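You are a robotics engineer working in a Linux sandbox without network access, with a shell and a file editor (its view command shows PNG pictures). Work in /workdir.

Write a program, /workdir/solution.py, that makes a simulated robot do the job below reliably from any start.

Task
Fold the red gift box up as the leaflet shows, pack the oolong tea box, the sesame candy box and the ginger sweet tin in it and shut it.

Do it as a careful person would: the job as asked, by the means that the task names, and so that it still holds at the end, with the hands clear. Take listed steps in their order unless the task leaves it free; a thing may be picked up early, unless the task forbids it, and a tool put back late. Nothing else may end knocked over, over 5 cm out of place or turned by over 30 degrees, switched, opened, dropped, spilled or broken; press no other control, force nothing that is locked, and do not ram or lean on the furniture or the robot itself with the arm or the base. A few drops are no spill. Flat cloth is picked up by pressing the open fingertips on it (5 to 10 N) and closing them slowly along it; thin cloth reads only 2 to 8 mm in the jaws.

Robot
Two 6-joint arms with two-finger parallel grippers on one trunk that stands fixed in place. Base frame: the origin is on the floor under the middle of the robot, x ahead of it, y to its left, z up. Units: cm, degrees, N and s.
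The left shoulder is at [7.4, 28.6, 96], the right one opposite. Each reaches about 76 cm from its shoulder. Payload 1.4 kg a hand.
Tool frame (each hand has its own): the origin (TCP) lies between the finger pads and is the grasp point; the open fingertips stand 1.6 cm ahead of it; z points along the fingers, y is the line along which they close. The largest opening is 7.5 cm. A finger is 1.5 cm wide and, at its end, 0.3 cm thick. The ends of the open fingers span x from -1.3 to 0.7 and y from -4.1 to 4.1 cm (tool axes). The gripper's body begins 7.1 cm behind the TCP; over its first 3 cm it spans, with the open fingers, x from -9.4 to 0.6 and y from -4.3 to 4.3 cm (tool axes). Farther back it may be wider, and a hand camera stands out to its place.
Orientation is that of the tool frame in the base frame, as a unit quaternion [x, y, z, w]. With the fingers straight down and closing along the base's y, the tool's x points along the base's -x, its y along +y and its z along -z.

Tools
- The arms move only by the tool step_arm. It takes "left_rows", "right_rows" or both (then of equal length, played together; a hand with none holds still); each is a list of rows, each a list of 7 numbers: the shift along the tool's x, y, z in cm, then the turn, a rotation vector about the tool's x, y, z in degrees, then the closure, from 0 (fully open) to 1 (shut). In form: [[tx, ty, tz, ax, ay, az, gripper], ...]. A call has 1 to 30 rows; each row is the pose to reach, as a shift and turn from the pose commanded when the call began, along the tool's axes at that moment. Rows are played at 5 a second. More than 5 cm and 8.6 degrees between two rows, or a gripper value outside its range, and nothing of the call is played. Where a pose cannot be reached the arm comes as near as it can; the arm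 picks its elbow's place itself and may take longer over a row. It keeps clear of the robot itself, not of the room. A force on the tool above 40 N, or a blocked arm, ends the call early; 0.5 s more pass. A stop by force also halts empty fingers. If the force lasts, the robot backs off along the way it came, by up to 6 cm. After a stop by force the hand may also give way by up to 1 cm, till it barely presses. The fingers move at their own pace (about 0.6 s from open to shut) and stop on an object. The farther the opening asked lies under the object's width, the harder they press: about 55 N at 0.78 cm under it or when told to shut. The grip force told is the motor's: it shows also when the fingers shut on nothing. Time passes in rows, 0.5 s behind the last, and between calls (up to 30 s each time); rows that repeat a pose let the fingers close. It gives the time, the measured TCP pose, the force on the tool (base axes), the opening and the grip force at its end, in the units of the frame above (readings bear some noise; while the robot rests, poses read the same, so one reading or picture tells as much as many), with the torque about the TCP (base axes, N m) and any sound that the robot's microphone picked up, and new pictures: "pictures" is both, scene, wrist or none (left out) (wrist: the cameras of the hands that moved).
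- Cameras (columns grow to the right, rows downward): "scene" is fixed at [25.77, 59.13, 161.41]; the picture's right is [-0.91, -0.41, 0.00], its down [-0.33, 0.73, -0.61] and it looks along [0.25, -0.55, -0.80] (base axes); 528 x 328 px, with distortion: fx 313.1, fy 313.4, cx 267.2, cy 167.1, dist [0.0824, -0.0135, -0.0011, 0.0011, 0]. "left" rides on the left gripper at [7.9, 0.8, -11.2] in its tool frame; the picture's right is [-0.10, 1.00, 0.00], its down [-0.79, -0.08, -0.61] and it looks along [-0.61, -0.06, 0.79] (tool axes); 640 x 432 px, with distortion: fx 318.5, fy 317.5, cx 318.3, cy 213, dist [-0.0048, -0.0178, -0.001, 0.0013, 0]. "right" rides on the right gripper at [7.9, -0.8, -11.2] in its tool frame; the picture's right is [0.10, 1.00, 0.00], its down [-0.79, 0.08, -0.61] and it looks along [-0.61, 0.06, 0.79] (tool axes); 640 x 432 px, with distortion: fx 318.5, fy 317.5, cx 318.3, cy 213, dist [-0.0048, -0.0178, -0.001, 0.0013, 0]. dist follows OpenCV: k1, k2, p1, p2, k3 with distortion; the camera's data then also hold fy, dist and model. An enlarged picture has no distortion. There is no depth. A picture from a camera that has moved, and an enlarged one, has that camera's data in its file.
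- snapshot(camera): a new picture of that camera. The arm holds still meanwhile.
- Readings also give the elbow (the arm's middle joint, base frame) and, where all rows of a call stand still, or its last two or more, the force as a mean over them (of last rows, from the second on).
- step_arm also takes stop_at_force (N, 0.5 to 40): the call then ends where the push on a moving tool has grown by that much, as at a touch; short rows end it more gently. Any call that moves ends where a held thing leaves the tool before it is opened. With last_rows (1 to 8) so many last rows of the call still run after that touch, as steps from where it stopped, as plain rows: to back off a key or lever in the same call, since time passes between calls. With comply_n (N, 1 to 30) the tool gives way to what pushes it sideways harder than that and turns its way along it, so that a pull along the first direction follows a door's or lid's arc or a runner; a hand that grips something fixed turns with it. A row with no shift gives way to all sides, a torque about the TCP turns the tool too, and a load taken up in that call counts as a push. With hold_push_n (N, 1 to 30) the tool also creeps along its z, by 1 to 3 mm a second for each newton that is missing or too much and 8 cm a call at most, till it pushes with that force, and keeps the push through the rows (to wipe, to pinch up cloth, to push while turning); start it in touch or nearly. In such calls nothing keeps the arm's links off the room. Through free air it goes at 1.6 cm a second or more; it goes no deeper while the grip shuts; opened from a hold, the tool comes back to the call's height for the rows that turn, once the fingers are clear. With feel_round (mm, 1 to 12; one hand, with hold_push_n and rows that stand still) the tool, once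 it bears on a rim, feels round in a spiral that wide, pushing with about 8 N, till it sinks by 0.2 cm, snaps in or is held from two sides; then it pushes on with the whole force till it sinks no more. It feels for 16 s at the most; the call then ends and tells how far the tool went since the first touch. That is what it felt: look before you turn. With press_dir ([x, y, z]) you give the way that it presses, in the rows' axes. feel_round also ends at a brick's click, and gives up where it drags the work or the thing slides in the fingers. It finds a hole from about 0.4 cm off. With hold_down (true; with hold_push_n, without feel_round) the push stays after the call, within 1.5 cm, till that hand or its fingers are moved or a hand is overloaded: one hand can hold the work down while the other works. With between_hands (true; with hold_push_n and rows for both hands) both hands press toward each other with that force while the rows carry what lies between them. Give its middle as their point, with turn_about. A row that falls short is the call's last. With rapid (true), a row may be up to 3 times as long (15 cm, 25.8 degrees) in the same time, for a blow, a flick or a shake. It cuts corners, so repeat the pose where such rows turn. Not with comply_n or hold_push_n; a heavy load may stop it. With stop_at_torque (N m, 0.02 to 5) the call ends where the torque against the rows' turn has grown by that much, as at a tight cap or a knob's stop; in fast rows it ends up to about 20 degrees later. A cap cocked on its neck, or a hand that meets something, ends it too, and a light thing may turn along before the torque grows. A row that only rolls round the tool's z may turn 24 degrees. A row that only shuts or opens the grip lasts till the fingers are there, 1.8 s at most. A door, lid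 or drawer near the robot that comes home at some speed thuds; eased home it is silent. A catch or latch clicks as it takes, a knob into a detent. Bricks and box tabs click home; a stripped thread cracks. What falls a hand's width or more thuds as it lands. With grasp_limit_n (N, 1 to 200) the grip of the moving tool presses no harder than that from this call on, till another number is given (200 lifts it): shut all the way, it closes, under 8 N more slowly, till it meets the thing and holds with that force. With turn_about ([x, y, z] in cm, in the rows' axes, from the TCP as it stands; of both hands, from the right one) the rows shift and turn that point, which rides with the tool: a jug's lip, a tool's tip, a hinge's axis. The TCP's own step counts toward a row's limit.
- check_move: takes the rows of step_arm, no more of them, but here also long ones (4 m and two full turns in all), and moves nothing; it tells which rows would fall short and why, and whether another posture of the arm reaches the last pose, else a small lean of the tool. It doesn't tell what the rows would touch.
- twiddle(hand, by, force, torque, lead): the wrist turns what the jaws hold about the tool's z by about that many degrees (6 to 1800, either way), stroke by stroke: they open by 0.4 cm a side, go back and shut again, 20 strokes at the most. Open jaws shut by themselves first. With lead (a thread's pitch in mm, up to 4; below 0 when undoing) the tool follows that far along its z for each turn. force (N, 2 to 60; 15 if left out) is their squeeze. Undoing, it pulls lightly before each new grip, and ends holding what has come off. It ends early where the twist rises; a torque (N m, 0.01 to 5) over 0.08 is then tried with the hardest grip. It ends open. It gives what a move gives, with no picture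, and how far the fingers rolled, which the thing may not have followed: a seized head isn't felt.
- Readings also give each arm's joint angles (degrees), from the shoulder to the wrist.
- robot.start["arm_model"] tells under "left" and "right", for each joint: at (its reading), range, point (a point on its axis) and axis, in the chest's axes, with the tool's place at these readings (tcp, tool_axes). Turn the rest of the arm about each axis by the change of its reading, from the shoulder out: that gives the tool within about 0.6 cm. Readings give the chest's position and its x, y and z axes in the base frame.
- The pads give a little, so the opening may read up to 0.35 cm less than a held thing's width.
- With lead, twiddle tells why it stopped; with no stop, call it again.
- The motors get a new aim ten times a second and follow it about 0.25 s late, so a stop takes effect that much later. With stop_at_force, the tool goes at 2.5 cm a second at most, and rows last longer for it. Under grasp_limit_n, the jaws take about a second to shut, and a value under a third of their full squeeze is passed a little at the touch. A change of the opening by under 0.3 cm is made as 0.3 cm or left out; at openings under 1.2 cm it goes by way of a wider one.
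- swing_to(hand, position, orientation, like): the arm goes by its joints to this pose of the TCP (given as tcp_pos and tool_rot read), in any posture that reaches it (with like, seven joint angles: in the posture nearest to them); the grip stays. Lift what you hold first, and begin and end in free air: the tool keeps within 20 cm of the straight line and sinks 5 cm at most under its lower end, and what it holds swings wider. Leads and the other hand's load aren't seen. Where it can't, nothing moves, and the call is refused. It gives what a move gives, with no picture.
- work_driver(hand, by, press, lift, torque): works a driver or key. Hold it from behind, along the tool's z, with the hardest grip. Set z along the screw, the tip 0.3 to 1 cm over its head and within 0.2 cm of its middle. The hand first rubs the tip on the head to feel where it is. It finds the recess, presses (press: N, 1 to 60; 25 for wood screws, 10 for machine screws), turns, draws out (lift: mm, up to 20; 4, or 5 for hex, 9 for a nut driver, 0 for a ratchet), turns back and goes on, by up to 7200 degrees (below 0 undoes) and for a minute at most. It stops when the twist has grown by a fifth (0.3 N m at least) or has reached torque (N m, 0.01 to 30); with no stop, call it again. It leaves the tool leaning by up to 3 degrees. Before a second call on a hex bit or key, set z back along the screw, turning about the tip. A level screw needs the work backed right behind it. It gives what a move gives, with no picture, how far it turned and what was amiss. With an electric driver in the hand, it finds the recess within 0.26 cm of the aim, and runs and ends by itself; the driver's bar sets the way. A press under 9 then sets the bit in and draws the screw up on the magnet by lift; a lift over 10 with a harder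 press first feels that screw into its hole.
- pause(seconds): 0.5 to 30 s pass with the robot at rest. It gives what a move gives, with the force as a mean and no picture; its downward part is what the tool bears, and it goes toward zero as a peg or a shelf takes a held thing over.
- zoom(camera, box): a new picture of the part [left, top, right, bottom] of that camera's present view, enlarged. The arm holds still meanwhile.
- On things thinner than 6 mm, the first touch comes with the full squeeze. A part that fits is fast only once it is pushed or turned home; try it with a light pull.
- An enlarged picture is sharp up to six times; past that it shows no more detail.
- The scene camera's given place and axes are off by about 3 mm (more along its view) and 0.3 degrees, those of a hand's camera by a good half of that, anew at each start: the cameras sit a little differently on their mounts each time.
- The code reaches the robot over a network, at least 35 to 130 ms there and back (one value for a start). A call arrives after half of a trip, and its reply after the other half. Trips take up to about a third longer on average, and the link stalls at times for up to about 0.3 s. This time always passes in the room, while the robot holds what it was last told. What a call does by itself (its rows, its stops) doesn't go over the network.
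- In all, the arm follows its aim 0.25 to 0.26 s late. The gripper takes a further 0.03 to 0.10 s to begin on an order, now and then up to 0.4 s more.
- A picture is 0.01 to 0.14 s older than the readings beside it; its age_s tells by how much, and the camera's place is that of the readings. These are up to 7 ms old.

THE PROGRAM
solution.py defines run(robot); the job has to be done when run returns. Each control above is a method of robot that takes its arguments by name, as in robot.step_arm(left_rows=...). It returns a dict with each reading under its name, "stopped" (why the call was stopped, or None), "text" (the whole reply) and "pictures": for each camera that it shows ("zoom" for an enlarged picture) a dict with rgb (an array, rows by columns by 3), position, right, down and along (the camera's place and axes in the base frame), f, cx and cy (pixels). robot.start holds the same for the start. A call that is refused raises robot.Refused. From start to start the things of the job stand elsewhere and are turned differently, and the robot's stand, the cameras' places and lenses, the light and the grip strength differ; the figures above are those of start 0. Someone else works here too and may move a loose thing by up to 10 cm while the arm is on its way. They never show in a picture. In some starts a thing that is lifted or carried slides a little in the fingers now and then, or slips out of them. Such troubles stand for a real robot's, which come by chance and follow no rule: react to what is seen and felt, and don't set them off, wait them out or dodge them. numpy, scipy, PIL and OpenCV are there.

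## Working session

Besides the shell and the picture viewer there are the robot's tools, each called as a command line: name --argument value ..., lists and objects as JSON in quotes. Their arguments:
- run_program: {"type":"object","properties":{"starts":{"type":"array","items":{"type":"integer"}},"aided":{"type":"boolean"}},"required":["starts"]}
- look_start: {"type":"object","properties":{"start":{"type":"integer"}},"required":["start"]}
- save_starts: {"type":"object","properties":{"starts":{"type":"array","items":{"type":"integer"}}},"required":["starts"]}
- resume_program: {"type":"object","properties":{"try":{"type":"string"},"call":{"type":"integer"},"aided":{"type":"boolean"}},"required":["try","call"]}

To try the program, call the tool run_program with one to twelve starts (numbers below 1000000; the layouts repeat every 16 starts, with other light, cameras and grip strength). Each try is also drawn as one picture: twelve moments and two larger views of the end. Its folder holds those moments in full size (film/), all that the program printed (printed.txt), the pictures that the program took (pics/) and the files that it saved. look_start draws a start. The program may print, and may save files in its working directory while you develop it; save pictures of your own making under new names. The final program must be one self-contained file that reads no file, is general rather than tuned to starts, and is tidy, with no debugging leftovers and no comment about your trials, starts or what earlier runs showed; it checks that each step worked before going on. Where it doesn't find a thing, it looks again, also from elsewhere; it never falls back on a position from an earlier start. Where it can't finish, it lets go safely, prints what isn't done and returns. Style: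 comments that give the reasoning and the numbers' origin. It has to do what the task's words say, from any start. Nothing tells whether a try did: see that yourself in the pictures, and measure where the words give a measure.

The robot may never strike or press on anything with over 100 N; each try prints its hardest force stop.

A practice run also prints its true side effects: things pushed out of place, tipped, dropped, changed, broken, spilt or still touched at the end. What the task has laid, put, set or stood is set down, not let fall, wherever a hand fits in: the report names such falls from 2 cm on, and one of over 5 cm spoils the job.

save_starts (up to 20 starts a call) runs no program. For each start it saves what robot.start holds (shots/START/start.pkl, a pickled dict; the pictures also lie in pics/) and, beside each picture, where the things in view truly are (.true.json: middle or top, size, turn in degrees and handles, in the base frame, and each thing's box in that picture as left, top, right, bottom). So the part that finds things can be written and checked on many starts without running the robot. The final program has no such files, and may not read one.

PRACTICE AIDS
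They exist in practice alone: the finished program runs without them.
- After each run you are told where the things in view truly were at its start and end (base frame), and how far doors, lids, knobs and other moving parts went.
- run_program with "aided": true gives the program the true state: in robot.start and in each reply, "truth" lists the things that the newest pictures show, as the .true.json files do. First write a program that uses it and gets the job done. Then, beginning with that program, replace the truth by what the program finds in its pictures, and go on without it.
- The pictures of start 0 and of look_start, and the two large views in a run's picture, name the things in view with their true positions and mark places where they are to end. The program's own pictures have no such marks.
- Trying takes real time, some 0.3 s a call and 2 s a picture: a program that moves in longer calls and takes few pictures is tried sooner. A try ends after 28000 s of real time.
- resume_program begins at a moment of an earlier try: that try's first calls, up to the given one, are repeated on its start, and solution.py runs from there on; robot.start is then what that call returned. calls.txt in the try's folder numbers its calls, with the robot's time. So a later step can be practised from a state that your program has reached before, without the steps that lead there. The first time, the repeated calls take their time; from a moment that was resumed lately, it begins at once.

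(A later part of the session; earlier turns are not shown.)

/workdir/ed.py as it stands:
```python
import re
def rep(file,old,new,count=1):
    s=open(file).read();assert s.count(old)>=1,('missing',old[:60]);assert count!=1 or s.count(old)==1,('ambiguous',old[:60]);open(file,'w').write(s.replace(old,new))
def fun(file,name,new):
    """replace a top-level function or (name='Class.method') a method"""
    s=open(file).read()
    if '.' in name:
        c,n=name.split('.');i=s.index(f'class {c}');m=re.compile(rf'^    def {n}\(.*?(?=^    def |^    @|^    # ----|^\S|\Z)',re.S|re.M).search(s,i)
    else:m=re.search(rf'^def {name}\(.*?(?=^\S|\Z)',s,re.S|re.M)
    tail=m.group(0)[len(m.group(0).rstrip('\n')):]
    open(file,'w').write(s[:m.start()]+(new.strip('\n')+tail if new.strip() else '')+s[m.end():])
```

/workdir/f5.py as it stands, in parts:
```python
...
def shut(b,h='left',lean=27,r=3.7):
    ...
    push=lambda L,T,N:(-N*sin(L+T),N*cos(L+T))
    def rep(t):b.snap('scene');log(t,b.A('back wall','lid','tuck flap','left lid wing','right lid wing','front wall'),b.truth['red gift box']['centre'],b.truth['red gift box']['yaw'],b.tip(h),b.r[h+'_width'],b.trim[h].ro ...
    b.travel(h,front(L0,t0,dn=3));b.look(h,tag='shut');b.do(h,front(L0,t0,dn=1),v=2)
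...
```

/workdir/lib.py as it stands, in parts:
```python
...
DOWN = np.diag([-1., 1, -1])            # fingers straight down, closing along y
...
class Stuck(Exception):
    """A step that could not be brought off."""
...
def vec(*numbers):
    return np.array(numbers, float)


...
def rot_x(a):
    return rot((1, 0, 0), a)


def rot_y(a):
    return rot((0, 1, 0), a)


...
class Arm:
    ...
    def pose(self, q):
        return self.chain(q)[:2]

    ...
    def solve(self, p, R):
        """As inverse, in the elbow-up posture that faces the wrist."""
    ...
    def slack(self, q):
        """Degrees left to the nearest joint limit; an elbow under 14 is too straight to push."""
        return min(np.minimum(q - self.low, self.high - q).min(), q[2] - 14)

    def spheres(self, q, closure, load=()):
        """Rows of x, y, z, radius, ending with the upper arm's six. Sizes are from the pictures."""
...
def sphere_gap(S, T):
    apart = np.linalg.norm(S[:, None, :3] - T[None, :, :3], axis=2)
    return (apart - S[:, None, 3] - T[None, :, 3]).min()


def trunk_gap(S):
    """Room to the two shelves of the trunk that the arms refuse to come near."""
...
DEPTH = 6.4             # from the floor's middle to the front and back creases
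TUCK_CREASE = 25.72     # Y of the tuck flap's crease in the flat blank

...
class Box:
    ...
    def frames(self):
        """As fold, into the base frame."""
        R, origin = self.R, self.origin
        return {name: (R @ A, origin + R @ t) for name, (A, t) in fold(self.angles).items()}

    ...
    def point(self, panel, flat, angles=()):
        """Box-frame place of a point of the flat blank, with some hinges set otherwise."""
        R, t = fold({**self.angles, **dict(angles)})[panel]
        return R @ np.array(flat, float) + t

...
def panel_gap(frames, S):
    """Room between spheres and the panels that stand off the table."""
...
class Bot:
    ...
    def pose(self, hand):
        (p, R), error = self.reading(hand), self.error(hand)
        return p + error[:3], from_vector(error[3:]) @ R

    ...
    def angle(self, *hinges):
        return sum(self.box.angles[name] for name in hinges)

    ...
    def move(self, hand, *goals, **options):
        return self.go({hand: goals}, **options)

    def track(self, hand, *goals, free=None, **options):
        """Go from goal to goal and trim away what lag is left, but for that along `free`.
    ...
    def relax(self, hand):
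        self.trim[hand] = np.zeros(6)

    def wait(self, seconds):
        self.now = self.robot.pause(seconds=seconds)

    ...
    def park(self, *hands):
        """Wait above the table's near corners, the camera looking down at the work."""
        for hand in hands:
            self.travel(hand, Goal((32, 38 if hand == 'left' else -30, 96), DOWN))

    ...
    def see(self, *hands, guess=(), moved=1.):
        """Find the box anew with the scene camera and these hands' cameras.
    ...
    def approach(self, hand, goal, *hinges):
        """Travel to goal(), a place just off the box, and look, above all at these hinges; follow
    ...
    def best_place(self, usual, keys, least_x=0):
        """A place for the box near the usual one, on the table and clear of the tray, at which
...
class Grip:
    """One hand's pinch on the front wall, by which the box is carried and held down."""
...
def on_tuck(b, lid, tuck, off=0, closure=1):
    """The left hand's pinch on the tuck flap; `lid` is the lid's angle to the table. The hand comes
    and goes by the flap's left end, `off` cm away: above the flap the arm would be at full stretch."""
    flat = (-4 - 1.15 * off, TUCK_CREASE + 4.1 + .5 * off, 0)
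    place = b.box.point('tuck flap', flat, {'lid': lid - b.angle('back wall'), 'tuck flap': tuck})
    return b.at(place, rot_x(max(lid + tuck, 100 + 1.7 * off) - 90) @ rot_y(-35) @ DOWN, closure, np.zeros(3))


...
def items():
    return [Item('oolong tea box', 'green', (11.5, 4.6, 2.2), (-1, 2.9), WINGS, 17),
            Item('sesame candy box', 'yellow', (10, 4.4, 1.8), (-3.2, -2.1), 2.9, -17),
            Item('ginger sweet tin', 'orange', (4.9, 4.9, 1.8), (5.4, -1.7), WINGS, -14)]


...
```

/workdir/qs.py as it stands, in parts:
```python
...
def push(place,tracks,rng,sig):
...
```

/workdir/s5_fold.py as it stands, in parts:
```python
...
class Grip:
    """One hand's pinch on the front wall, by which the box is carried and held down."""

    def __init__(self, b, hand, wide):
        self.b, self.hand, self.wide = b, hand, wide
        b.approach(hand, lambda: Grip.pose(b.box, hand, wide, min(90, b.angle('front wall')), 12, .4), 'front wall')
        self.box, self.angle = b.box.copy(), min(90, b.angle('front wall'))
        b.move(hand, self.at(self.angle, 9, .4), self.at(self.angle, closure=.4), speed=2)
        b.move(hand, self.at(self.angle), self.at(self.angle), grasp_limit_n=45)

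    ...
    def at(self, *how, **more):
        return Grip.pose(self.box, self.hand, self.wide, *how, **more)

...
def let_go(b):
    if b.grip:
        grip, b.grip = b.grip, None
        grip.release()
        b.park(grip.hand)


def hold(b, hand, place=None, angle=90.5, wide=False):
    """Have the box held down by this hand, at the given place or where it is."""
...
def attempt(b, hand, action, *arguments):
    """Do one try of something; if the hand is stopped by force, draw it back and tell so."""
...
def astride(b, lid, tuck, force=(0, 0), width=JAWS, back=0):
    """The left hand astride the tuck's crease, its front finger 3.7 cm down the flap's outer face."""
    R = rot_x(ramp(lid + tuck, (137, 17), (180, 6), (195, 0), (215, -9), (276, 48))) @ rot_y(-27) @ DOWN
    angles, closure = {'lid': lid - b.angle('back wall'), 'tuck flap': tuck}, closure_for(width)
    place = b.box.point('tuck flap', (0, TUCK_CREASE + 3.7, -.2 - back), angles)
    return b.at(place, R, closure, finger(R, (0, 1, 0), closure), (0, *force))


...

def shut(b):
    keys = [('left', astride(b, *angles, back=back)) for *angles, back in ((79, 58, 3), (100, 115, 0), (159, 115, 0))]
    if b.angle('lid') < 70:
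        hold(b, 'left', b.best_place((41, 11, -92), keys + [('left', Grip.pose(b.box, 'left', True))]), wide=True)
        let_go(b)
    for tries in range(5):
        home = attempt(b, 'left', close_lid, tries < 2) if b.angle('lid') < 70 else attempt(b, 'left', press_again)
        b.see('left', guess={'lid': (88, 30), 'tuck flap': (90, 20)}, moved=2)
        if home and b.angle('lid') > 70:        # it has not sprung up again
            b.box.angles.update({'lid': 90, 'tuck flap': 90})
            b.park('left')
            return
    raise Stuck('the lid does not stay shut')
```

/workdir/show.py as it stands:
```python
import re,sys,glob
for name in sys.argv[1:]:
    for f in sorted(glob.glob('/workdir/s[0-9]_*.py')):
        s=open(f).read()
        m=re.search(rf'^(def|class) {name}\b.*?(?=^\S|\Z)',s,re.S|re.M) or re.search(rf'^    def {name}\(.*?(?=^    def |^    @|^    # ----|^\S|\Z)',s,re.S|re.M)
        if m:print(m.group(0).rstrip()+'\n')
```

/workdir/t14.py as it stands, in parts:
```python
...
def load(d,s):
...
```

```bash
cd /workdir && cat dev.py; cat mk.sh
```

```text
# ================= practice appendix (MODE='truth'|'vision', RESUME=(run,step index), STOP=step index)
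import pickle,sys,os,time,copy,traceback
MODE=globals().get('MODE','vision');RESUME=globals().get('RESUME');STOP=globals().get('STOP',99);FILM=globals().get('FILM',0)
np.set_printoptions(precision=1,suppress=True,linewidth=200)
LOG=open('log.txt','w');REC=open('rec.pkl','wb');TRUTH={};LASTPIC=[0];CLOCK=[0,0]
def log(*a):print('%4d %6.1f'%(CLOCK[1],CLOCK[0]),*a,file=LOG,flush=True)
def short(k):return k.replace('left ','L').replace('right ','R').replace(' wall','').replace(' ','')
def where(skip=('<genexpr>','go','move','track','play','see','look','approach','travel','<lambda>','measure','park','call','back_off','wait','where','<listcomp>','<dictcomp>')):
    f=sys._getframe(1)
    while f.f_code.co_name in skip or f.f_code.co_name.startswith('d_'):f=f.f_back
    return f'{f.f_code.co_name}:{f.f_lineno}'
class Spy:
    def __init__(s,r):s.r=r;s.start=r.start;s.Refused=r.Refused;s.note(r.start)
    def note(s,r):
        CLOCK[0]=r.get('t',CLOCK[0])
        for t in r.get('truth') or []:TRUTH[t['name'].replace('red gift box ','')]=dict(t,t=CLOCK[0],n=CLOCK[1])
    def __getattr__(s,k):
        def call(**kw):
            try:r=getattr(s.r,k)(**kw)
            except s.Refused as e:log('REFUSED',where(),k,str(e)[:300]);raise
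            CLOCK[1]+=1;s.note(r)
            extra=[l for l in r['text'].split('\n') if l.strip() and not re.match(r'(t:|left_|right_|chest|scene|left:|right:|zoom|truth|It is shown|pic|left joints allow|right joints allow|stops so far)',l)]
            if k=='step_arm' and (r['stopped'] or extra):log('  !',where(),[h[0] for h in kw if 'rows' in h],r['stopped'] or '',' | '.join(extra)[:230])
            return r
        return call
def true_box(b):
    t=TRUTH['red gift box'];return Box([*t['centre'][:2],b.box.place[2]+wrap(t['yaw']-b.box.place[2])],{k:TRUTH[k]['now'] if k in TRUTH else b.box.angles[k] for k in HINGES})
def meta(v):return dict({k:x for k,x in v.picture.items() if k!='rgb'},hash=int(v.picture['rgb'].sum(dtype=np.int64)),shape=v.picture['rgb'].shape,pivot=v.pivot,prior=v.prior,doubt=v.doubt,gains=v.gains)
_vi=View.__init__
def d_vi(s,picture,gains,*a,**k):_vi(s,picture,gains,*a,**k);s.gains=gains
View.__init__=d_vi
_follow=follow;BOT=[None]
BIAS=[np.zeros(3)]
def follow(box,views,hinges,moved):
    try:d_follow(box,views,hinges,moved)
    except (Bumped,Stuck):raise
    except Exception:log('DEVBUG',traceback.format_exc()[-700:])
def d_follow(box,views,hinges,moved):
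    b=BOT[0];prior=box.copy();w=where(skip=('follow','see','approach','measure','<lambda>'));T=None
    def old():return [k for k in HINGES if k not in TRUTH or TRUTH[k]['t']<CLOCK[0]-1.5]
    if TRUTH:
        if TRUTH['red gift box']['t']<CLOCK[0]-1.5 or any(k in hinges or abs(prior.angles[k])>3 and k not in LOCKED for k in old()):b.view('scene')
        T=true_box(b)
    stale=old() if T else []
    pickle.dump(dict(kind='box',mode=MODE,n=CLOCK[1],where=w,prior=(prior.place,prior.angles),hinges=hinges,moved=moved,views=[meta(v) for v in views],truth=T and (T.place,T.angles),stale=stale,
                     tilt=T and TRUTH['red gift box'].get('tilt'),q={h:b.joints(h) for h in END},closure=dict(b.closure)),REC);REC.flush()
    if MODE=='truth':
        box.place=T.place;box.angles.update({k:T.angles[k] for k in HINGES if k not in stale})
        for v in views[1:]:register(box,v)
    else:_follow(box,views,hinges,moved)
    txt=' '.join('%s=%.0f%s'%(short(k),box.angles[k],'' if MODE=='truth' or not T else '(%s%.0f)'%('~'*(k in stale),T.angles[k]))+'~'*(k in stale and MODE=='truth') for k in HINGES
                 if k in hinges or T and abs(T.angles[k]-box.angles[k])>3.5 and k not in stale or abs(box.angles[k]-prior.angles[k])>3.5)
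    log('see',w,box.place,('err %s'%(box.place-T.place-BIAS[0]) if MODE!='truth' else '')+(' tilt %s'%TRUTH['red gift box'].get('tilt'))*bool(TRUTH['red gift box'].get('tilt')) if T else '',txt,'hits',[v.hits for v in views])
    if MODE=='hybrid':
        e={k:box.angles[k]-T.angles[k] for k in HINGES if k not in stale}
        for h in END:
            if h+' inner wall' in e:e[h+' inner wall']+=e.pop(h+' wall top',0)
        bad=[k for k in e if abs(e[k])>(12 if 'inner' in k or 'tuck' in k or 'top' in k else 8)];far=np.abs((box.place-T.place-BIAS[0])/(1.3,1.3,4)).max()>1
        if bad or far:
            log('MISS',w,'place'*bool(far),*['%s %.0f(%.0f)'%(short(k),box.angles[k],T.angles[k]) for k in bad])
            box.angles.update({k:T.angles[k] for k in HINGES if k not in stale})
            if far:box.place=T.place+BIAS[0]
            for v in views[1:]:v.error=v.prior.copy();register(box,v)
LOCKED=[k for k in HINGES if 'ear' in k or 'top' in k or 'inner' in k or 'outer' in k]
_fb=find_blank
def find_blank(b):
    ok=_fb(b);log('blank',ok,b.box and b.box.place,true_box(b).place if TRUTH and b.box else '','tray',b.tray,'edge',b.edge)
    if MODE=='truth':b.box.place=true_box(b).place
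    elif TRUTH and ok:BIAS[0]=np.clip(b.box.place-true_box(b).place,-1,1)
    return ok
_fi=fit_item
def fit_item(item,view,**k):
    before=item.place.copy();ok=_fi(item,view,**k);t=TRUTH.get(item.name)
    pickle.dump(dict(kind='item',n=CLOCK[1],name=item.name,prior=before,views=[meta(view)],truth=t),REC);REC.flush()
    log('item',where(skip=('fit_item',)),item.name[:6],ok,item.place,'moved',item.place-before,t and (t['centre'],t['yaw'],t.get('tilt')));return ok
_learn=Bot.learn
def d_learn(b,hand,view):
    _learn(b,hand,view);d=view.error-view.prior
    if view.hits<=30 or np.abs(d[:3]).max()>.7:log('  learn',where(),hand,'hits',view.hits,d)
Bot.learn=d_learn
_go=Bot.go
def d_go(b,goals,**kw):
    try:return _go(b,goals,**kw)
    finally:
        if b.box:
            log('    go',where(),*['%s tip %s goal %s F %s w %.2f g %.0f'%(h[0],b.tip(h),b.box.R.T@(b.goal[h].p+b.goal[h].R@TIP-b.box.origin),b.box.R.T@b.now[h+'_force'],b.width(h),b.now[h+'_gripper_force']) for h in goals if b.box])
            if TRUTH and FILM and where().split(':')[0] in FILM and CLOCK[0]>LASTPIC[0]+1.5:probe(b,list(goals))
Bot.go=d_go
def probe(b,hands):
    t0=CLOCK[0];b.view('scene');vs={h:b.view(h) for h in END};T=true_box(b);LASTPIC[0]=CLOCK[0];txt=''
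    for h in hands:
        v=vs[h];register(T,v);p,R=b.reading(h);p=p+v.error[:3];R=T.R.T@from_vector(v.error[3:])@R
        txt+=' true tip %s z %s y %s n%d'%(T.R.T@(p-T.origin)+R@TIP,(R[:,2]*100).round(),(R[:,1]*100).round(),v.hits)
    log('      ',' '.join('%s=%.0f'%(short(k),x['now'])+'~'*(x['t']<t0) for k,x in TRUTH.items() if 'now' in x and (abs(x['now']-b.box.angles.get(k,0))>2 or WATCH and re.search(WATCH,k))),'tilt',TRUTH['red gift box'].get('tilt'),txt)
WATCH=globals().get('WATCH')
_bp=Bot.best_place
def d_bp(b,*a):p=_bp(b,*a);log('place',where(),p);return p
Bot.best_place=d_bp
_co=carry_out;STEP=[0]
def carry_out(b,step,*a):
    i=STEP[0];STEP[0]+=1
    if RESUME and i<RESUME[1]:return
    if i>=STOP:raise Stuck('practice stop')
    g=b.grip and {k:(v if k!='box' else (v.place,v.angles)) for k,v in b.grip.__dict__.items() if k!='b'}
    st={k:v for k,v in b.__dict__.items() if k not in('robot','now','arm','box','grip','goal','offsets')};st['seen']={h:b.offsets[h].seen for h in END}
    pickle.dump((st,MODEL[0],b.box and (b.box.place,b.box.angles),g,{h:x.__dict__ for h,x in b.goal.items()},TRUTH,CLOCK),open(f'step{i}.pkl','wb'))
    log('=== STEP',i,step.__name__,*[getattr(x,'name',x) for x in a],'real %.0f'%(time.time()-T0))
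    try:_co(b,step,*a)
    except Exception as e:log('FAILED',repr(e)[:200]);raise
_init=Bot.__init__;MODEL=[None];T0=time.time()
def d_init(b,robot):
    global RESUME
    BOT[0]=b
    if not RESUME:MODEL[0]={k:robot.start[k] for k in('arm_model','chest position')};return _init(b,robot)
    import glob
    t=robot.start.get('t') or robot.r.pause(seconds=.5)['t']-.6
    found=[(abs(pickle.load(open(f,'rb'))[-1][0]-t),f) for r in RESUME.split() for f in glob.glob(f'/workdir/runs/{r}*/step*.pkl')]
    d,f=min(found,key=lambda x:(round(x[0],2),[-ord(c) for c in x[1]]));RESUME=(f,int(re.search(r'step(\d+)',f).group(1)));log('resume',f,'%.2f'%d)
    st,MODEL[0],box,g,goal,tr,ck=pickle.load(open(f,'rb'))
    robot.start={**robot.start,**MODEL[0],'pictures':{'scene':st['scene']}};now=dict(robot.start)
    if 'left_tcp_pos' not in now:robot.start.update(robot.r.pause(seconds=.5));robot.start['pictures']={'scene':st['scene']};ck[1]+=1
    _init(b,robot);b.__dict__.update(st);b.box=box and Box(*box);CLOCK[1]=ck[1]
    for h in END:
        for x in st['seen'][h]:b.offsets[h].add(*x)
    if TRUTH or MODE!='vision':
        for k,v in tr.items():TRUTH.setdefault(k,v)
    if box and 'red gift box' in tr:BIAS[0]=np.clip(b.box.place-true_box(b).place,-1.3,1.3)
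    if b.home is None and box:b.home=b.box.place.copy()
    if g:b.grip=Grip.__new__(Grip);b.grip.__dict__.update(g,b=b,box=Box(*g['box']))
    for h,x in goal.items():b.goal[h]=Goal.__new__(Goal);b.goal[h].__dict__.update(x)
Bot.__init__=d_init
_run=run
def run(robot):
    try:_run(Spy(robot))
    except Exception:log(traceback.format_exc()[-900:]);raise
    log('=== END real %.0f'%(time.time()-T0))
#!/bin/bash
# ./mk.sh [dev-settings]   final form, or with the practice appendix
cd /workdir
cat s1_geo.py s2_box.py s3_see.py s4_bot.py s5_fold.py s6_pack.py s7_run.py > lib.py
if [ $# -gt 0 ]; then (cat lib.py; echo; echo "$*"; cat dev.py) > solution.py; else cp lib.py solution.py; fi
python3 -m py_compile solution.py
```

```bash
cd /workdir && cat > t27.py <<'EOF'
from t14 import *
b=load('runs/089_start125',15)
b.box.place=vec(43.9,10.7,-90)
def gaps(h,g):
    q,miss=b.arm[h].solve(g.p,g.R)
    S=b.arm[h].spheres(q,g.closure or 0)
    fr=b.box.frames()
    G={k:panel_gap({k:v},S) for k,v in fr.items() if k in('lid','tuck flap','left lid wing','right lid wing')}
    return 'miss %.1f slack %.0f '%(miss,b.arm[h].slack(q))+' '.join('%s %.1f'%(k.replace(' lid','')[:7],v) for k,v in G.items())
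for lid,tuck in((34,63),(28,75),(10,0)):
    b.box.angles.update({'lid':lid,'tuck flap':tuck})
    print(lid,tuck)
    for r in(12,9,4.8):print('  grip',r,gaps('right',Grip.pose(b.box,'right',True,90,r,.4)))
    for off in(7,6,5,4,2,0):print('  tuck',off,gaps('left',on_tuck(b,lid+90,tuck,off,.4)))
EOF
python3 t27.py
```

```text
34 63
  grip 12 miss 0.0 slack 54 lid 1.3 tuck fl -1.2 left wi 9.0 right w 0.8
  grip 9 miss 0.0 slack 54 lid 1.4 tuck fl -1.5 left wi 9.0 right w -0.8
  grip 4.8 miss 0.0 slack 54 lid 1.8 tuck fl -1.3 left wi 9.0 right w -0.9
  tuck 7 miss 31.2 slack 0 lid 9.0 tuck fl 9.0 left wi 9.0 right w 9.0
  tuck 6 miss 31.3 slack 0 lid 9.0 tuck fl 9.0 left wi 9.0 right w 9.0
  tuck 5 miss 31.5 slack 0 lid 9.0 tuck fl 9.0 left wi 9.0 right w 9.0
  tuck 4 miss 31.9 slack 0 lid 9.0 tuck fl 9.0 left wi 9.0 right w 9.0
  tuck 2 miss 32.8 slack 0 lid 9.0 tuck fl 9.0 left wi 9.0 right w 9.0
  tuck 0 miss 32.8 slack 0 lid 9.0 tuck fl 9.0 left wi 9.0 right w 9.0
28 75
  grip 12 miss 0.0 slack 54 lid 2.4 tuck fl -1.2 left wi 9.0 right w 0.9
  grip 9 miss 0.0 slack 54 lid 2.5 tuck fl -1.5 left wi 9.0 right w -0.8
  grip 4.8 miss 0.0 slack 54 lid 2.7 tuck fl -0.8 left wi 9.0 right w -0.1
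  tuck 7 miss 32.0 slack 0 lid 9.0 tuck fl 9.0 left wi 9.0 right w 9.0
  tuck 6 miss 32.3 slack 0 lid 9.0 tuck fl 9.0 left wi 9.0 right w 9.0
  tuck 5 miss 32.7 slack 0 lid 9.0 tuck fl 9.0 left wi 9.0 right w 9.0
  tuck 4 miss 33.2 slack 0 lid 9.0 tuck fl 9.0 left wi 9.0 right w 9.0
  tuck 2 miss 34.5 slack 0 lid 9.0 tuck fl 9.0 left wi 9.0 right w 9.0
  tuck 0 miss 36.3 slack 0 lid 9.0 tuck fl 9.0 left wi 9.0 right w 9.0
10 0
  grip 12 miss 0.0 slack 54 lid 6.0 tuck fl 4.6 left wi 9.0 right w 0.9
  grip 9 miss 0.0 slack 54 lid 6.2 tuck fl 2.7 left wi 9.0 right w 1.0
  grip 4.8 miss 0.0 slack 54 lid 4.2 tuck fl 1.8 left wi 9.0 right w 1.9
  tuck 7 miss 0.0 slack 30 lid 6.2 tuck fl 3.2 left wi 6.8 right w 9.0
  tuck 6 miss 0.0 slack 33 lid 5.5 tuck fl 2.3 left wi 6.1 right w 9.0
  tuck 5 miss 0.0 slack 33 lid 5.1 tuck fl 1.8 left wi 5.6 right w 9.0
  tuck 4 miss 0.0 slack 33 lid 4.7 tuck fl 1.7 left wi 5.3 right w 9.0
  tuck 2 miss 0.0 slack 32 lid 4.0 tuck fl 1.7 left wi 5.5 right w 9.0
  tuck 0 miss 0.0 slack 31 lid 3.3 tuck fl 1.6 left wi 6.6 right w 9.0
```

```bash
cd /workdir && grep -n "TUCK_CREASE\b" s1_geo.py s2_box.py | head; grep -n "'tuck flap'" s2_box.py; sed -n 76,90p s4_bot.py; python3 show.py finger ramp; grep -n "def point" -A8 s2_box.py; grep -n "tuck" dry.py
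```

```text
s2_box.py:6:TUCK_CREASE = 25.72     # Y of the tuck flap's crease in the flat blank
s2_box.py:16:    tuck = [(8.85, TUCK_CREASE), (8.85, 29.6), (8.67, 30.52), (8.15, 31.3), (7.37, 31.82), (6.45, 32.)]
s2_box.py:24:        'lid': ('back wall', (0, 13.25), (1, 0, 0), mirrored([(9.3, 13.25), (9.3, TUCK_CREASE)]), []),
s2_box.py:25:        'tuck flap': ('lid', (0, TUCK_CREASE), (1, 0, 0), mirrored(tuck), None)}
25:        'tuck flap': ('lid', (0, TUCK_CREASE), (1, 0, 0), mirrored(tuck), None)}
        p, R = self.pose(hand)
        return self.box.R.T @ (p + R @ point - self.box.origin)

    def angle(self, *hinges):
        return sum(self.box.angles[name] for name in hinges)

    # ---- moves

    def at(self, place, R, closure=None, point=TIP, force=None):
        """The goal that puts a point of the tool at `place`; all is given in the box frame."""
        B = self.box.R
        return Goal(self.box.origin + B @ (np.array(place, float) - R @ point), B @ R, closure,
                    None if force is None else B @ np.array(force, float))

    def aim(self, hand, goal):
def finger(R, toward, closure=0):
    """Tool-frame tip of the finger whose pad faces the direction `toward`."""
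    return vec(0, -np.sign(R[:, 1] @ toward) * (JAWS / 2 * (1 - closure) + .05), TIP[2])

def ramp(x, *points):
    """Piecewise linear function through the points (x, y), level beyond the ends."""
    return np.interp(x, *zip(*points))

94:    def point(self, panel, flat, angles=()):
95-        """Box-frame place of a point of the flat blank, with some hinges set otherwise."""
96-        R, t = fold({**self.angles, **dict(angles)})[panel]
97-        return R @ np.array(flat, float) + t
98-
99-    def normal(self, panel, angles=()):
100-        """Box-frame direction in which a panel moves as it is folded further."""
101-        return fold({**self.angles, **dict(angles)})[panel][0][:, 2]
102-
45:        if 'tuck flap' in guess and guess['tuck flap'][0]==58:b.box.angles['lid']=-11
57:        except Stuck as e:print('STUCK',what,e);break
```

```bash
cd /workdir && cat > e5.py <<'EOF'
from ed import *
rep('s5_fold.py', "def shut(b):", '''def before_tuck(b, lid, tuck, off=0):
    """The left hand's shut fingers before the tuck flap's free edge, reaching 2.5 cm below it."""
    edge = b.box.point('tuck flap', (-2, 32, 0), {'lid': lid - b.angle('back wall'), 'tuck flap': tuck})
    return b.at(edge + (0, -.7 - off, -2.5), rot_x(10) @ rot_y(-27) @ DOWN, 1)


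def open_lid(b):
    """A lid that leans forward gives way before its flap does, so no V can be formed. Bend it back
    by the flap's edge; the flap opens by some 10 degrees under that push."""
    def seen():
        return b.angle('back wall', 'lid'), b.angle('tuck flap')

    hold(b, 'right', wide=True)
    b.approach('left', lambda: before_tuck(b, *seen(), 3.5), 'lid', 'tuck flap')
    lid, tuck = seen()
    way = np.linspace((lid, tuck), (44, tuck - 10), 10)
    b.track('left', *[before_tuck(b, *angles) for angles in way], speed=1.5)
    b.wait(25)
    b.relax('left')
    b.move('left', before_tuck(b, 58, tuck), before_tuck(b, 70, tuck, 2), before_tuck(b, 70, tuck, 6), speed=1.5)
    b.see('left', guess={'lid': (69 - b.angle('back wall'), 6.5), 'tuck flap': (tuck, 8)})
    b.park('left')


def shut(b):''')
fun('s5_fold.py', 'shut', '''def shut(b):
    def one_try(choosy):
        if b.angle('lid') > 70:
            return attempt(b, 'left', press_again)
        if b.angle('lid') > 0:
            attempt(b, 'left', open_lid)
        keys = [astride(b, *angles, back=back) for *angles, back in ((79, 58, 3), (100, 115, 0), (159, 115, 0))]
        keys = [('left', goal) for goal in keys + [Grip.pose(b.box, 'left', True)]]
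        hold(b, 'left', b.best_place((41, 11, -92), keys), wide=True)
        let_go(b)
        return attempt(b, 'left', close_lid, choosy)

    for tries in range(5):
        home = one_try(choosy=tries < 2)
        b.see('left', guess={'lid': (88, 30), 'tuck flap': (90, 20)}, moved=2)
        if home and b.angle('lid') > 70:        # it has not sprung up again
            b.box.angles.update({'lid': 90, 'tuck flap': 90})
            b.park('left')
            return
    raise Stuck('the lid does not stay shut')
''')
EOF
python3 e5.py; ./mk.sh; cat > t27.py <<'EOF'
from t14 import *
b=load('runs/089_start125',15)
b.box.place=vec(43.9,10.7,-90)
def gaps(h,g):
    q,miss=b.arm[h].solve(g.p,g.R)
    S=b.arm[h].spheres(q,g.closure or 0)
    fr=b.box.frames()
    G={k:panel_gap({k:v},S) for k,v in fr.items() if k in('lid','tuck flap','left lid wing','right lid wing','front wall')}
    g2=Grip.pose(b.box,'right',True);S2=b.arm['right'].spheres(b.arm['right'].solve(g2.p,g2.R)[0],1)
    return 'miss %.1f slack %.0f elbow %.0f other %.1f trunk %.1f '%(miss,b.arm[h].slack(q),q[2],sphere_gap(S,S2),trunk_gap(S))+' '.join('%s %.1f'%(k.replace(' lid','')[:7],v) for k,v in G.items())
for lid,tuck,off in((128,75,3.5),(124,63,3.5),(124,63,0),(100,60,0),(80,58,0),(60,55,0),(44,53,0),(44,70,0),(70,63,6)):
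    b.box.angles.update({'lid':lid-90,'tuck flap':tuck})
    print(lid,tuck,off,gaps('left',before_tuck(b,lid,tuck,off)))
EOF
python3 t27.py; python3 show.py scan follow
```

```text
128 75 3.5 miss 0.0 slack 43 elbow 132 other 3.4 trunk 7.8 front w 6.5 lid 7.4 tuck fl 2.9 left wi 8.4 right w 9.0
124 63 3.5 miss 0.0 slack 47 elbow 128 other 4.1 trunk 9.3 front w 8.1 lid 8.5 tuck fl 2.9 left wi 9.0 right w 9.0
124 63 0 miss 0.0 slack 54 elbow 121 other 3.2 trunk 12.2 front w 6.9 lid 5.6 tuck fl -0.3 left wi 7.0 right w 9.0
100 60 0 miss 0.0 slack 40 elbow 101 other 4.4 trunk 19.2 front w 9.0 lid 5.6 tuck fl -0.3 left wi 7.3 right w 9.0
80 58 0 miss 0.0 slack 31 elbow 81 other 5.5 trunk 24.9 front w 9.0 lid 5.0 tuck fl -0.3 left wi 7.3 right w 9.0
60 55 0 miss 0.0 slack 21 elbow 57 other 8.1 trunk 29.6 front w 9.0 lid 4.2 tuck fl -0.3 left wi 7.0 right w 9.0
44 53 0 miss 0.0 slack 9 elbow 26 other 10.1 trunk 24.8 front w 9.0 lid 3.7 tuck fl -0.3 left wi 6.7 right w 9.0
44 70 0 miss 0.0 slack 19 elbow 46 other 8.7 trunk 28.2 front w 9.0 lid 4.1 tuck fl -0.3 left wi 6.0 right w 9.0
70 63 6 miss 0.0 slack 35 elbow 92 other 5.3 trunk 21.9 front w 9.0 lid 9.0 tuck fl 5.4 left wi 8.1 right w 9.0
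def scan(box, views, axis, guess, doubts, spread):
    """Turn hinges together (name: share) to where outline and edges suit the pictures best."""
    name = next(iter(axis))
    moving, frames = hung_on(name), box.frames()
    among = np.flatnonzero(TURNS_WITH[name])
    stride = 1 + len(among) // 150
    open_to = [view.evidence * (1 - view.painted(frames, [x for x in NAMES if x not in moving])) for view in views]

    def score(turn):
        angles = {x: box.angles[x] + share * turn for x, share in axis.items()}
        frames = Box(box.place, {**box.angles, **angles}).frames()
        return (sum(1.5 * (free * view.painted(frames, moving)).sum() + stride * edge_score(view, frames, among[::stride])
                    for view, free in zip(views, open_to))
                - 4 * sum(np.log1p(((angle - guess[x]) / doubts[x]) ** 2) for x, angle in angles.items()))

    def possible(x, angle):
        # A panel laid flat on its neighbour would not show, so it would suit any picture.
        highest = min(95 if x == 'lid' else 170, guess[x] + (25 if PANELS[x][0] == 'lid' else 40 if x in ('front wall', 'back wall') else 170))
        return (-75 if 'ear' in x or x in ('lid', 'tuck flap') else -30 if 'wing' in x else -8) < angle < highest

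    turns = [turn for turn in np.arange(-(spread // 4), spread // 4 + 1) * 4
             if turn == 0 or all(possible(x, box.angles[x] + share * turn) for x, share in axis.items())]
    best = max(turns, key=score)
    best = max(best + vec(0, -2, -1, 1, 2), key=score)
    for x, share in axis.items():
        box.angles[x] += share * best

def follow(box, views, hinges, moved):
    """Fit the box to the pictures; the first is the scene's. `hinges` (name: doubt) have been turned."""
    fixed = {} if any('top' in name for name in hinges) else locked(box)
    box.angles.update(fixed)
    hinges = {name: doubt for name, doubt in hinges.items() if name not in fixed}
    loose = [name for name in HINGES if hinges.get(name, 0) > 4]
    still = [name for name in NAMES if not any(name in hung_on(x) for x in loose)]
    for view in views:
        view.weigh(box)
    guess = dict(box.angles)
    settle(box, views, moved, still, other_places(box, views[0], still))
    # A panel can also turn while the one that hangs on it keeps its direction.
    axes = [{name: 1} for name in loose if 'top' not in name]
    axes += [{a: 1, c: -1} for a in loose for c in loose if c in hung_on(a)[1:] and 'ear' not in c and 'top' not in a + c]
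    for first in (True, False)[:len(axes)]:
        for axis in axes:
            doubt = min(hinges[name] for name in axis)
            scan(box, views, axis, guess, hinges, (180 if doubt >= 7 else 3 * doubt) if first else 12)
    prior = Box(box.place, {**guess, **{name: box.angles[name] for name in loose}})
    doubts = {**creeping(box, 1.5), **{name: min(doubt, 5) for name, doubt in hinges.items()}}
    refine(box, views, doubts, moved, (10, 6, 4, 3), prior)
```

```bash
cd /workdir && python3 - <<'EOF'
from ed import *
rep('s5_fold.py', """    hold(b, 'right', wide=True)
    b.approach('left', lambda: before_tuck(""", """    keys = [('left', before_tuck(b, 44, 50)), ('right', Grip.pose(b.box, 'right', True))]
    hold(b, 'right', b.best_place((41, 11, -92), keys), wide=True)
    b.approach('left', lambda: before_tuck(""")
EOF
for d in runs/089_start*; do echo -n "${d: -3}: "; grep "=== STEP\|=== END" $d/log.txt | awk '{if(NR>1)printf "%d ",$1-p; p=$1}'; echo; done; grep -H "  ! \|REFUSED\|FAILED\|DEVBUG" runs/089_start*/log.txt | grep -v "click\|Click" | sed 's/runs.089_start//;s/.log.txt//' | cut -c1-210 | head -50
```

```text
116: 92 59 111 86 93 89 72 39 17 31 33 34 10 51 49 51 
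117: 82 84 109 90 94 87 74 38 16 31 33 33 10 46 52 52 
118: 63 57 112 86 94 84 81 38 17 31 51 34 10 48 49 51 
119: 161 55 114 85 127 85 74 39 16 30 30 30 10 46 52 48 
120: 130 48 115 90 93 82 77 39 16 31 33 30 10 49 52 52 
121: 82 55 113 84 93 83 83 38 16 34 32 29 10 48 48 49 
122: 95 58 113 85 93 85 72 39 16 110 47 33 10 53 51 52 
123: 135 85 156 87 93 89 74 40 17 30 49 30 10 51 52 52 
124: 89 59 114 85 128 86 100 40 15 31 34 32 10 43 48 51 
125: 282 56 114 86 132 86 77 38 16 33 33 33 10 50 50 151 
126: 117 80 110 117 215 86 74 40 16 58 33 32 10 45 49 48 
127: 42 54 108 85 106 85 137 39 17 30 58 34 10 44 49 51 
117: 443  679.9   ! close_hem:2077 ['r'] stopped in row 1 (right hand): the held thing left the tool; the commanded pose is now the measured one stopped in row 1 (right hand): the held thing left the tool; the 
117: 446  683.5   ! close_hem:2077 ['r'] stopped in row 1 (right hand): the held thing left the tool; the commanded pose is now the measured one stopped in row 1 (right hand): the held thing left the tool; the 
118: 397  620.3   ! close_hem:2077 ['r'] stopped in row 2 (right hand): the held thing left the tool; the commanded pose is now the measured one stopped in row 2 (right hand): the held thing left the tool; the 
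118: 398  621.4   ! close_hem:2077 ['l'] stopped in row 1 (right hand): the held thing left the tool; the commanded pose is now the measured one stopped in row 1 (right hand): the held thing left the tool; the 
118: 554  861.2   ! close_hem:2077 ['l'] stopped in row 1 (left hand): the held thing left the tool; the commanded pose is now the measured one stopped in row 1 (left hand): the held thing left the tool; the co
118: 627 1021.5   ! look_in:2559 ['r']  right hand out of reach, approached as far as the arm can: row 29 (row 29: the arm can't take that pose from this posture; short by 0.6 cm and 1.0 degrees)
118: 646 1064.7   ! set_down:2532 ['r']  right hand out of reach, approached as far as the arm can: row 5 (row 5: the arm would meet the robot's body; short by 2.3 cm and 1.0 degrees) | the right forearm leant 
118: 647 1067.4   ! set_down:2532 ['r']  right hand out of reach, approached as far as the arm can: row 10 (row 10: the arm can't take that pose from this posture; short by 0.8 cm and 1.0 degrees) | the right f
118: 670 1107.1   ! pick:2491 ['r']  right hand out of reach, approached as far as the arm can: row 14 (row 14: the arm can't take that pose from this posture; short by 0.8 cm and 2.0 degrees)
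119: 495  709.2   ! close_hem:2077 ['r'] stopped in row 2 (right hand): the held thing left the tool; the commanded pose is now the measured one stopped in row 2 (right hand): the held thing left the tool; the 
120: 461  661.9   ! close_hem:2077 ['r'] stopped in row 2 (right hand): the held thing left the tool; the commanded pose is now the measured one stopped in row 2 (right hand): the held thing left the tool; the 
120: 462  663.0   ! close_hem:2077 ['l'] stopped in row 1 (right hand): the held thing left the tool; the commanded pose is now the measured one stopped in row 1 (right hand): the held thing left the tool; the 
120: 618  899.6   ! close_hem:2077 ['l'] stopped in row 1 (left hand): the held thing left the tool; the commanded pose is now the measured one stopped in row 1 (left hand): the held thing left the tool; the co
121: 413  612.5   ! close_hem:2077 ['r'] stopped in row 3 (right hand): the held thing left the tool; the commanded pose is now the measured one stopped in row 3 (right hand): the held thing left the tool; the 
121: 569  842.5   ! close_hem:2077 ['l'] stopped in row 2 (left hand): the held thing left the tool; the commanded pose is now the measured one stopped in row 2 (left hand): the held thing left the tool; the co
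121: 570  843.5   ! close_hem:2077 ['r'] stopped in row 1 (left hand): the held thing left the tool; the commanded pose is now the measured one stopped in row 1 (left hand): the held thing left the tool; the co
122: 430  640.9   ! close_hem:2077 ['r'] stopped in row 3 (right hand): the held thing left the tool; the commanded pose is now the measured one stopped in row 3 (right hand): the held thing left the tool; the 
122: 651 1015.4   ! look_in:2559 ['r']  right hand out of reach, approached as far as the arm can: row 29 (row 29: joint 4 at its end (1 is at the shoulder); short by 1.9 cm and 3.0 degrees)
122: 668 1050.0   ! pick:2505 ['r'] stopped in row 2 (right hand): the force on the tool passed its limit at 43 N (the readings are from after the stop); the commanded pose is now the measured one stopped in ro
122: 781 1226.4   ! pick:2516 ['r'] stopped in row 5 (right hand): the held thing left the tool; the commanded pose is now the measured one stopped in row 5 (right hand): the held thing left the tool; the comma
123: 542  817.8   ! close_hem:2077 ['r'] stopped in row 3 (right hand): the held thing left the tool; the commanded pose is now the measured one stopped in row 3 (right hand): the held thing left the tool; the 
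123: 823 1299.1   ! set_down:2532 ['r'] stopped in row 1 (right hand): the held thing left the tool; the commanded pose is now the measured one stopped in row 1 (right hand): the held thing left the tool; the c
124: 426  640.7   ! close_hem:2077 ['r'] stopped in row 1 (right hand): the held thing left the tool; the commanded pose is now the measured one stopped in row 1 (right hand): the held thing left the tool; the 
124: 644  998.6   ! close_hem:2077 ['l'] stopped in row 1 (left hand): the held thing left the tool; the commanded pose is now the measured one stopped in row 1 (left hand): the held thing left the tool; the co
125:  16   20.5   ! step:1303 ['l', 'r'] stopped in row 1 (left hand): the force on the tool passed its limit at 40 N (the readings are from after the stop); the commanded pose is now the measured one stopped i
125: 644  856.9   ! close_hem:2077 ['r'] stopped in row 3 (right hand): the held thing left the tool; the commanded pose is now the measured one stopped in row 3 (right hand): the held thing left the tool; the 
125: 817 1125.3   ! close_hem:2077 ['l'] stopped in row 1 (left hand): the held thing left the tool; the commanded pose is now the measured one stopped in row 1 (left hand): the held thing left the tool; the co
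125:1245 1708.1 FAILED Stuck('the lid does not stay shut')
126: 131  148.4   ! lift_front:1475 ['r'] stopped in row 1 (right hand): the arm was blocked; the commanded pose is now the measured one stopped in row 1 (right hand): the arm was blocked; the commanded pose is
126: 867 1288.3   ! pick:2516 ['r'] stopped in row 5 (right hand): the held thing left the tool; the commanded pose is now the measured one stopped in row 5 (right hand): the held thing left the tool; the comma
127: 369  584.4   ! close_hem:2077 ['r'] stopped in row 3 (right hand): the held thing left the tool; the commanded pose is now the measured one stopped in row 3 (right hand): the held thing left the tool; the 
127: 540  848.2   ! close_hem:2077 ['l'] stopped in row 2 (left hand): the held thing left the tool; the commanded pose is now the measured one stopped in row 2 (left hand): the held thing left the tool; the co
127: 669 1106.3   ! look_in:2559 ['r']  right hand out of reach, approached as far as the arm can: row 1 (row 1: joint 4 at its end (1 is at the shoulder); short by 1.8 cm and 3.0 degrees)
127: 670 1107.1   ! look_in:2559 ['r']  right hand out of reach, approached as far as the arm can: row 1 (row 1: joint 4 at its end (1 is at the shoulder); short by 4.6 cm and 6.0 degrees)
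127: 718 1172.8   ! pick:2516 ['r'] stopped in row 5 (right hand): the held thing left the tool; the commanded pose is now the measured one stopped in row 5 (right hand): the held thing left the tool; the comma
127: 936 1463.9   ! close_lid:2255 ['l'] stopped in row 1 (left hand): the held thing left the tool; the commanded pose is now the measured one stopped in row 1 (left hand): the held thing left the tool; the co
```

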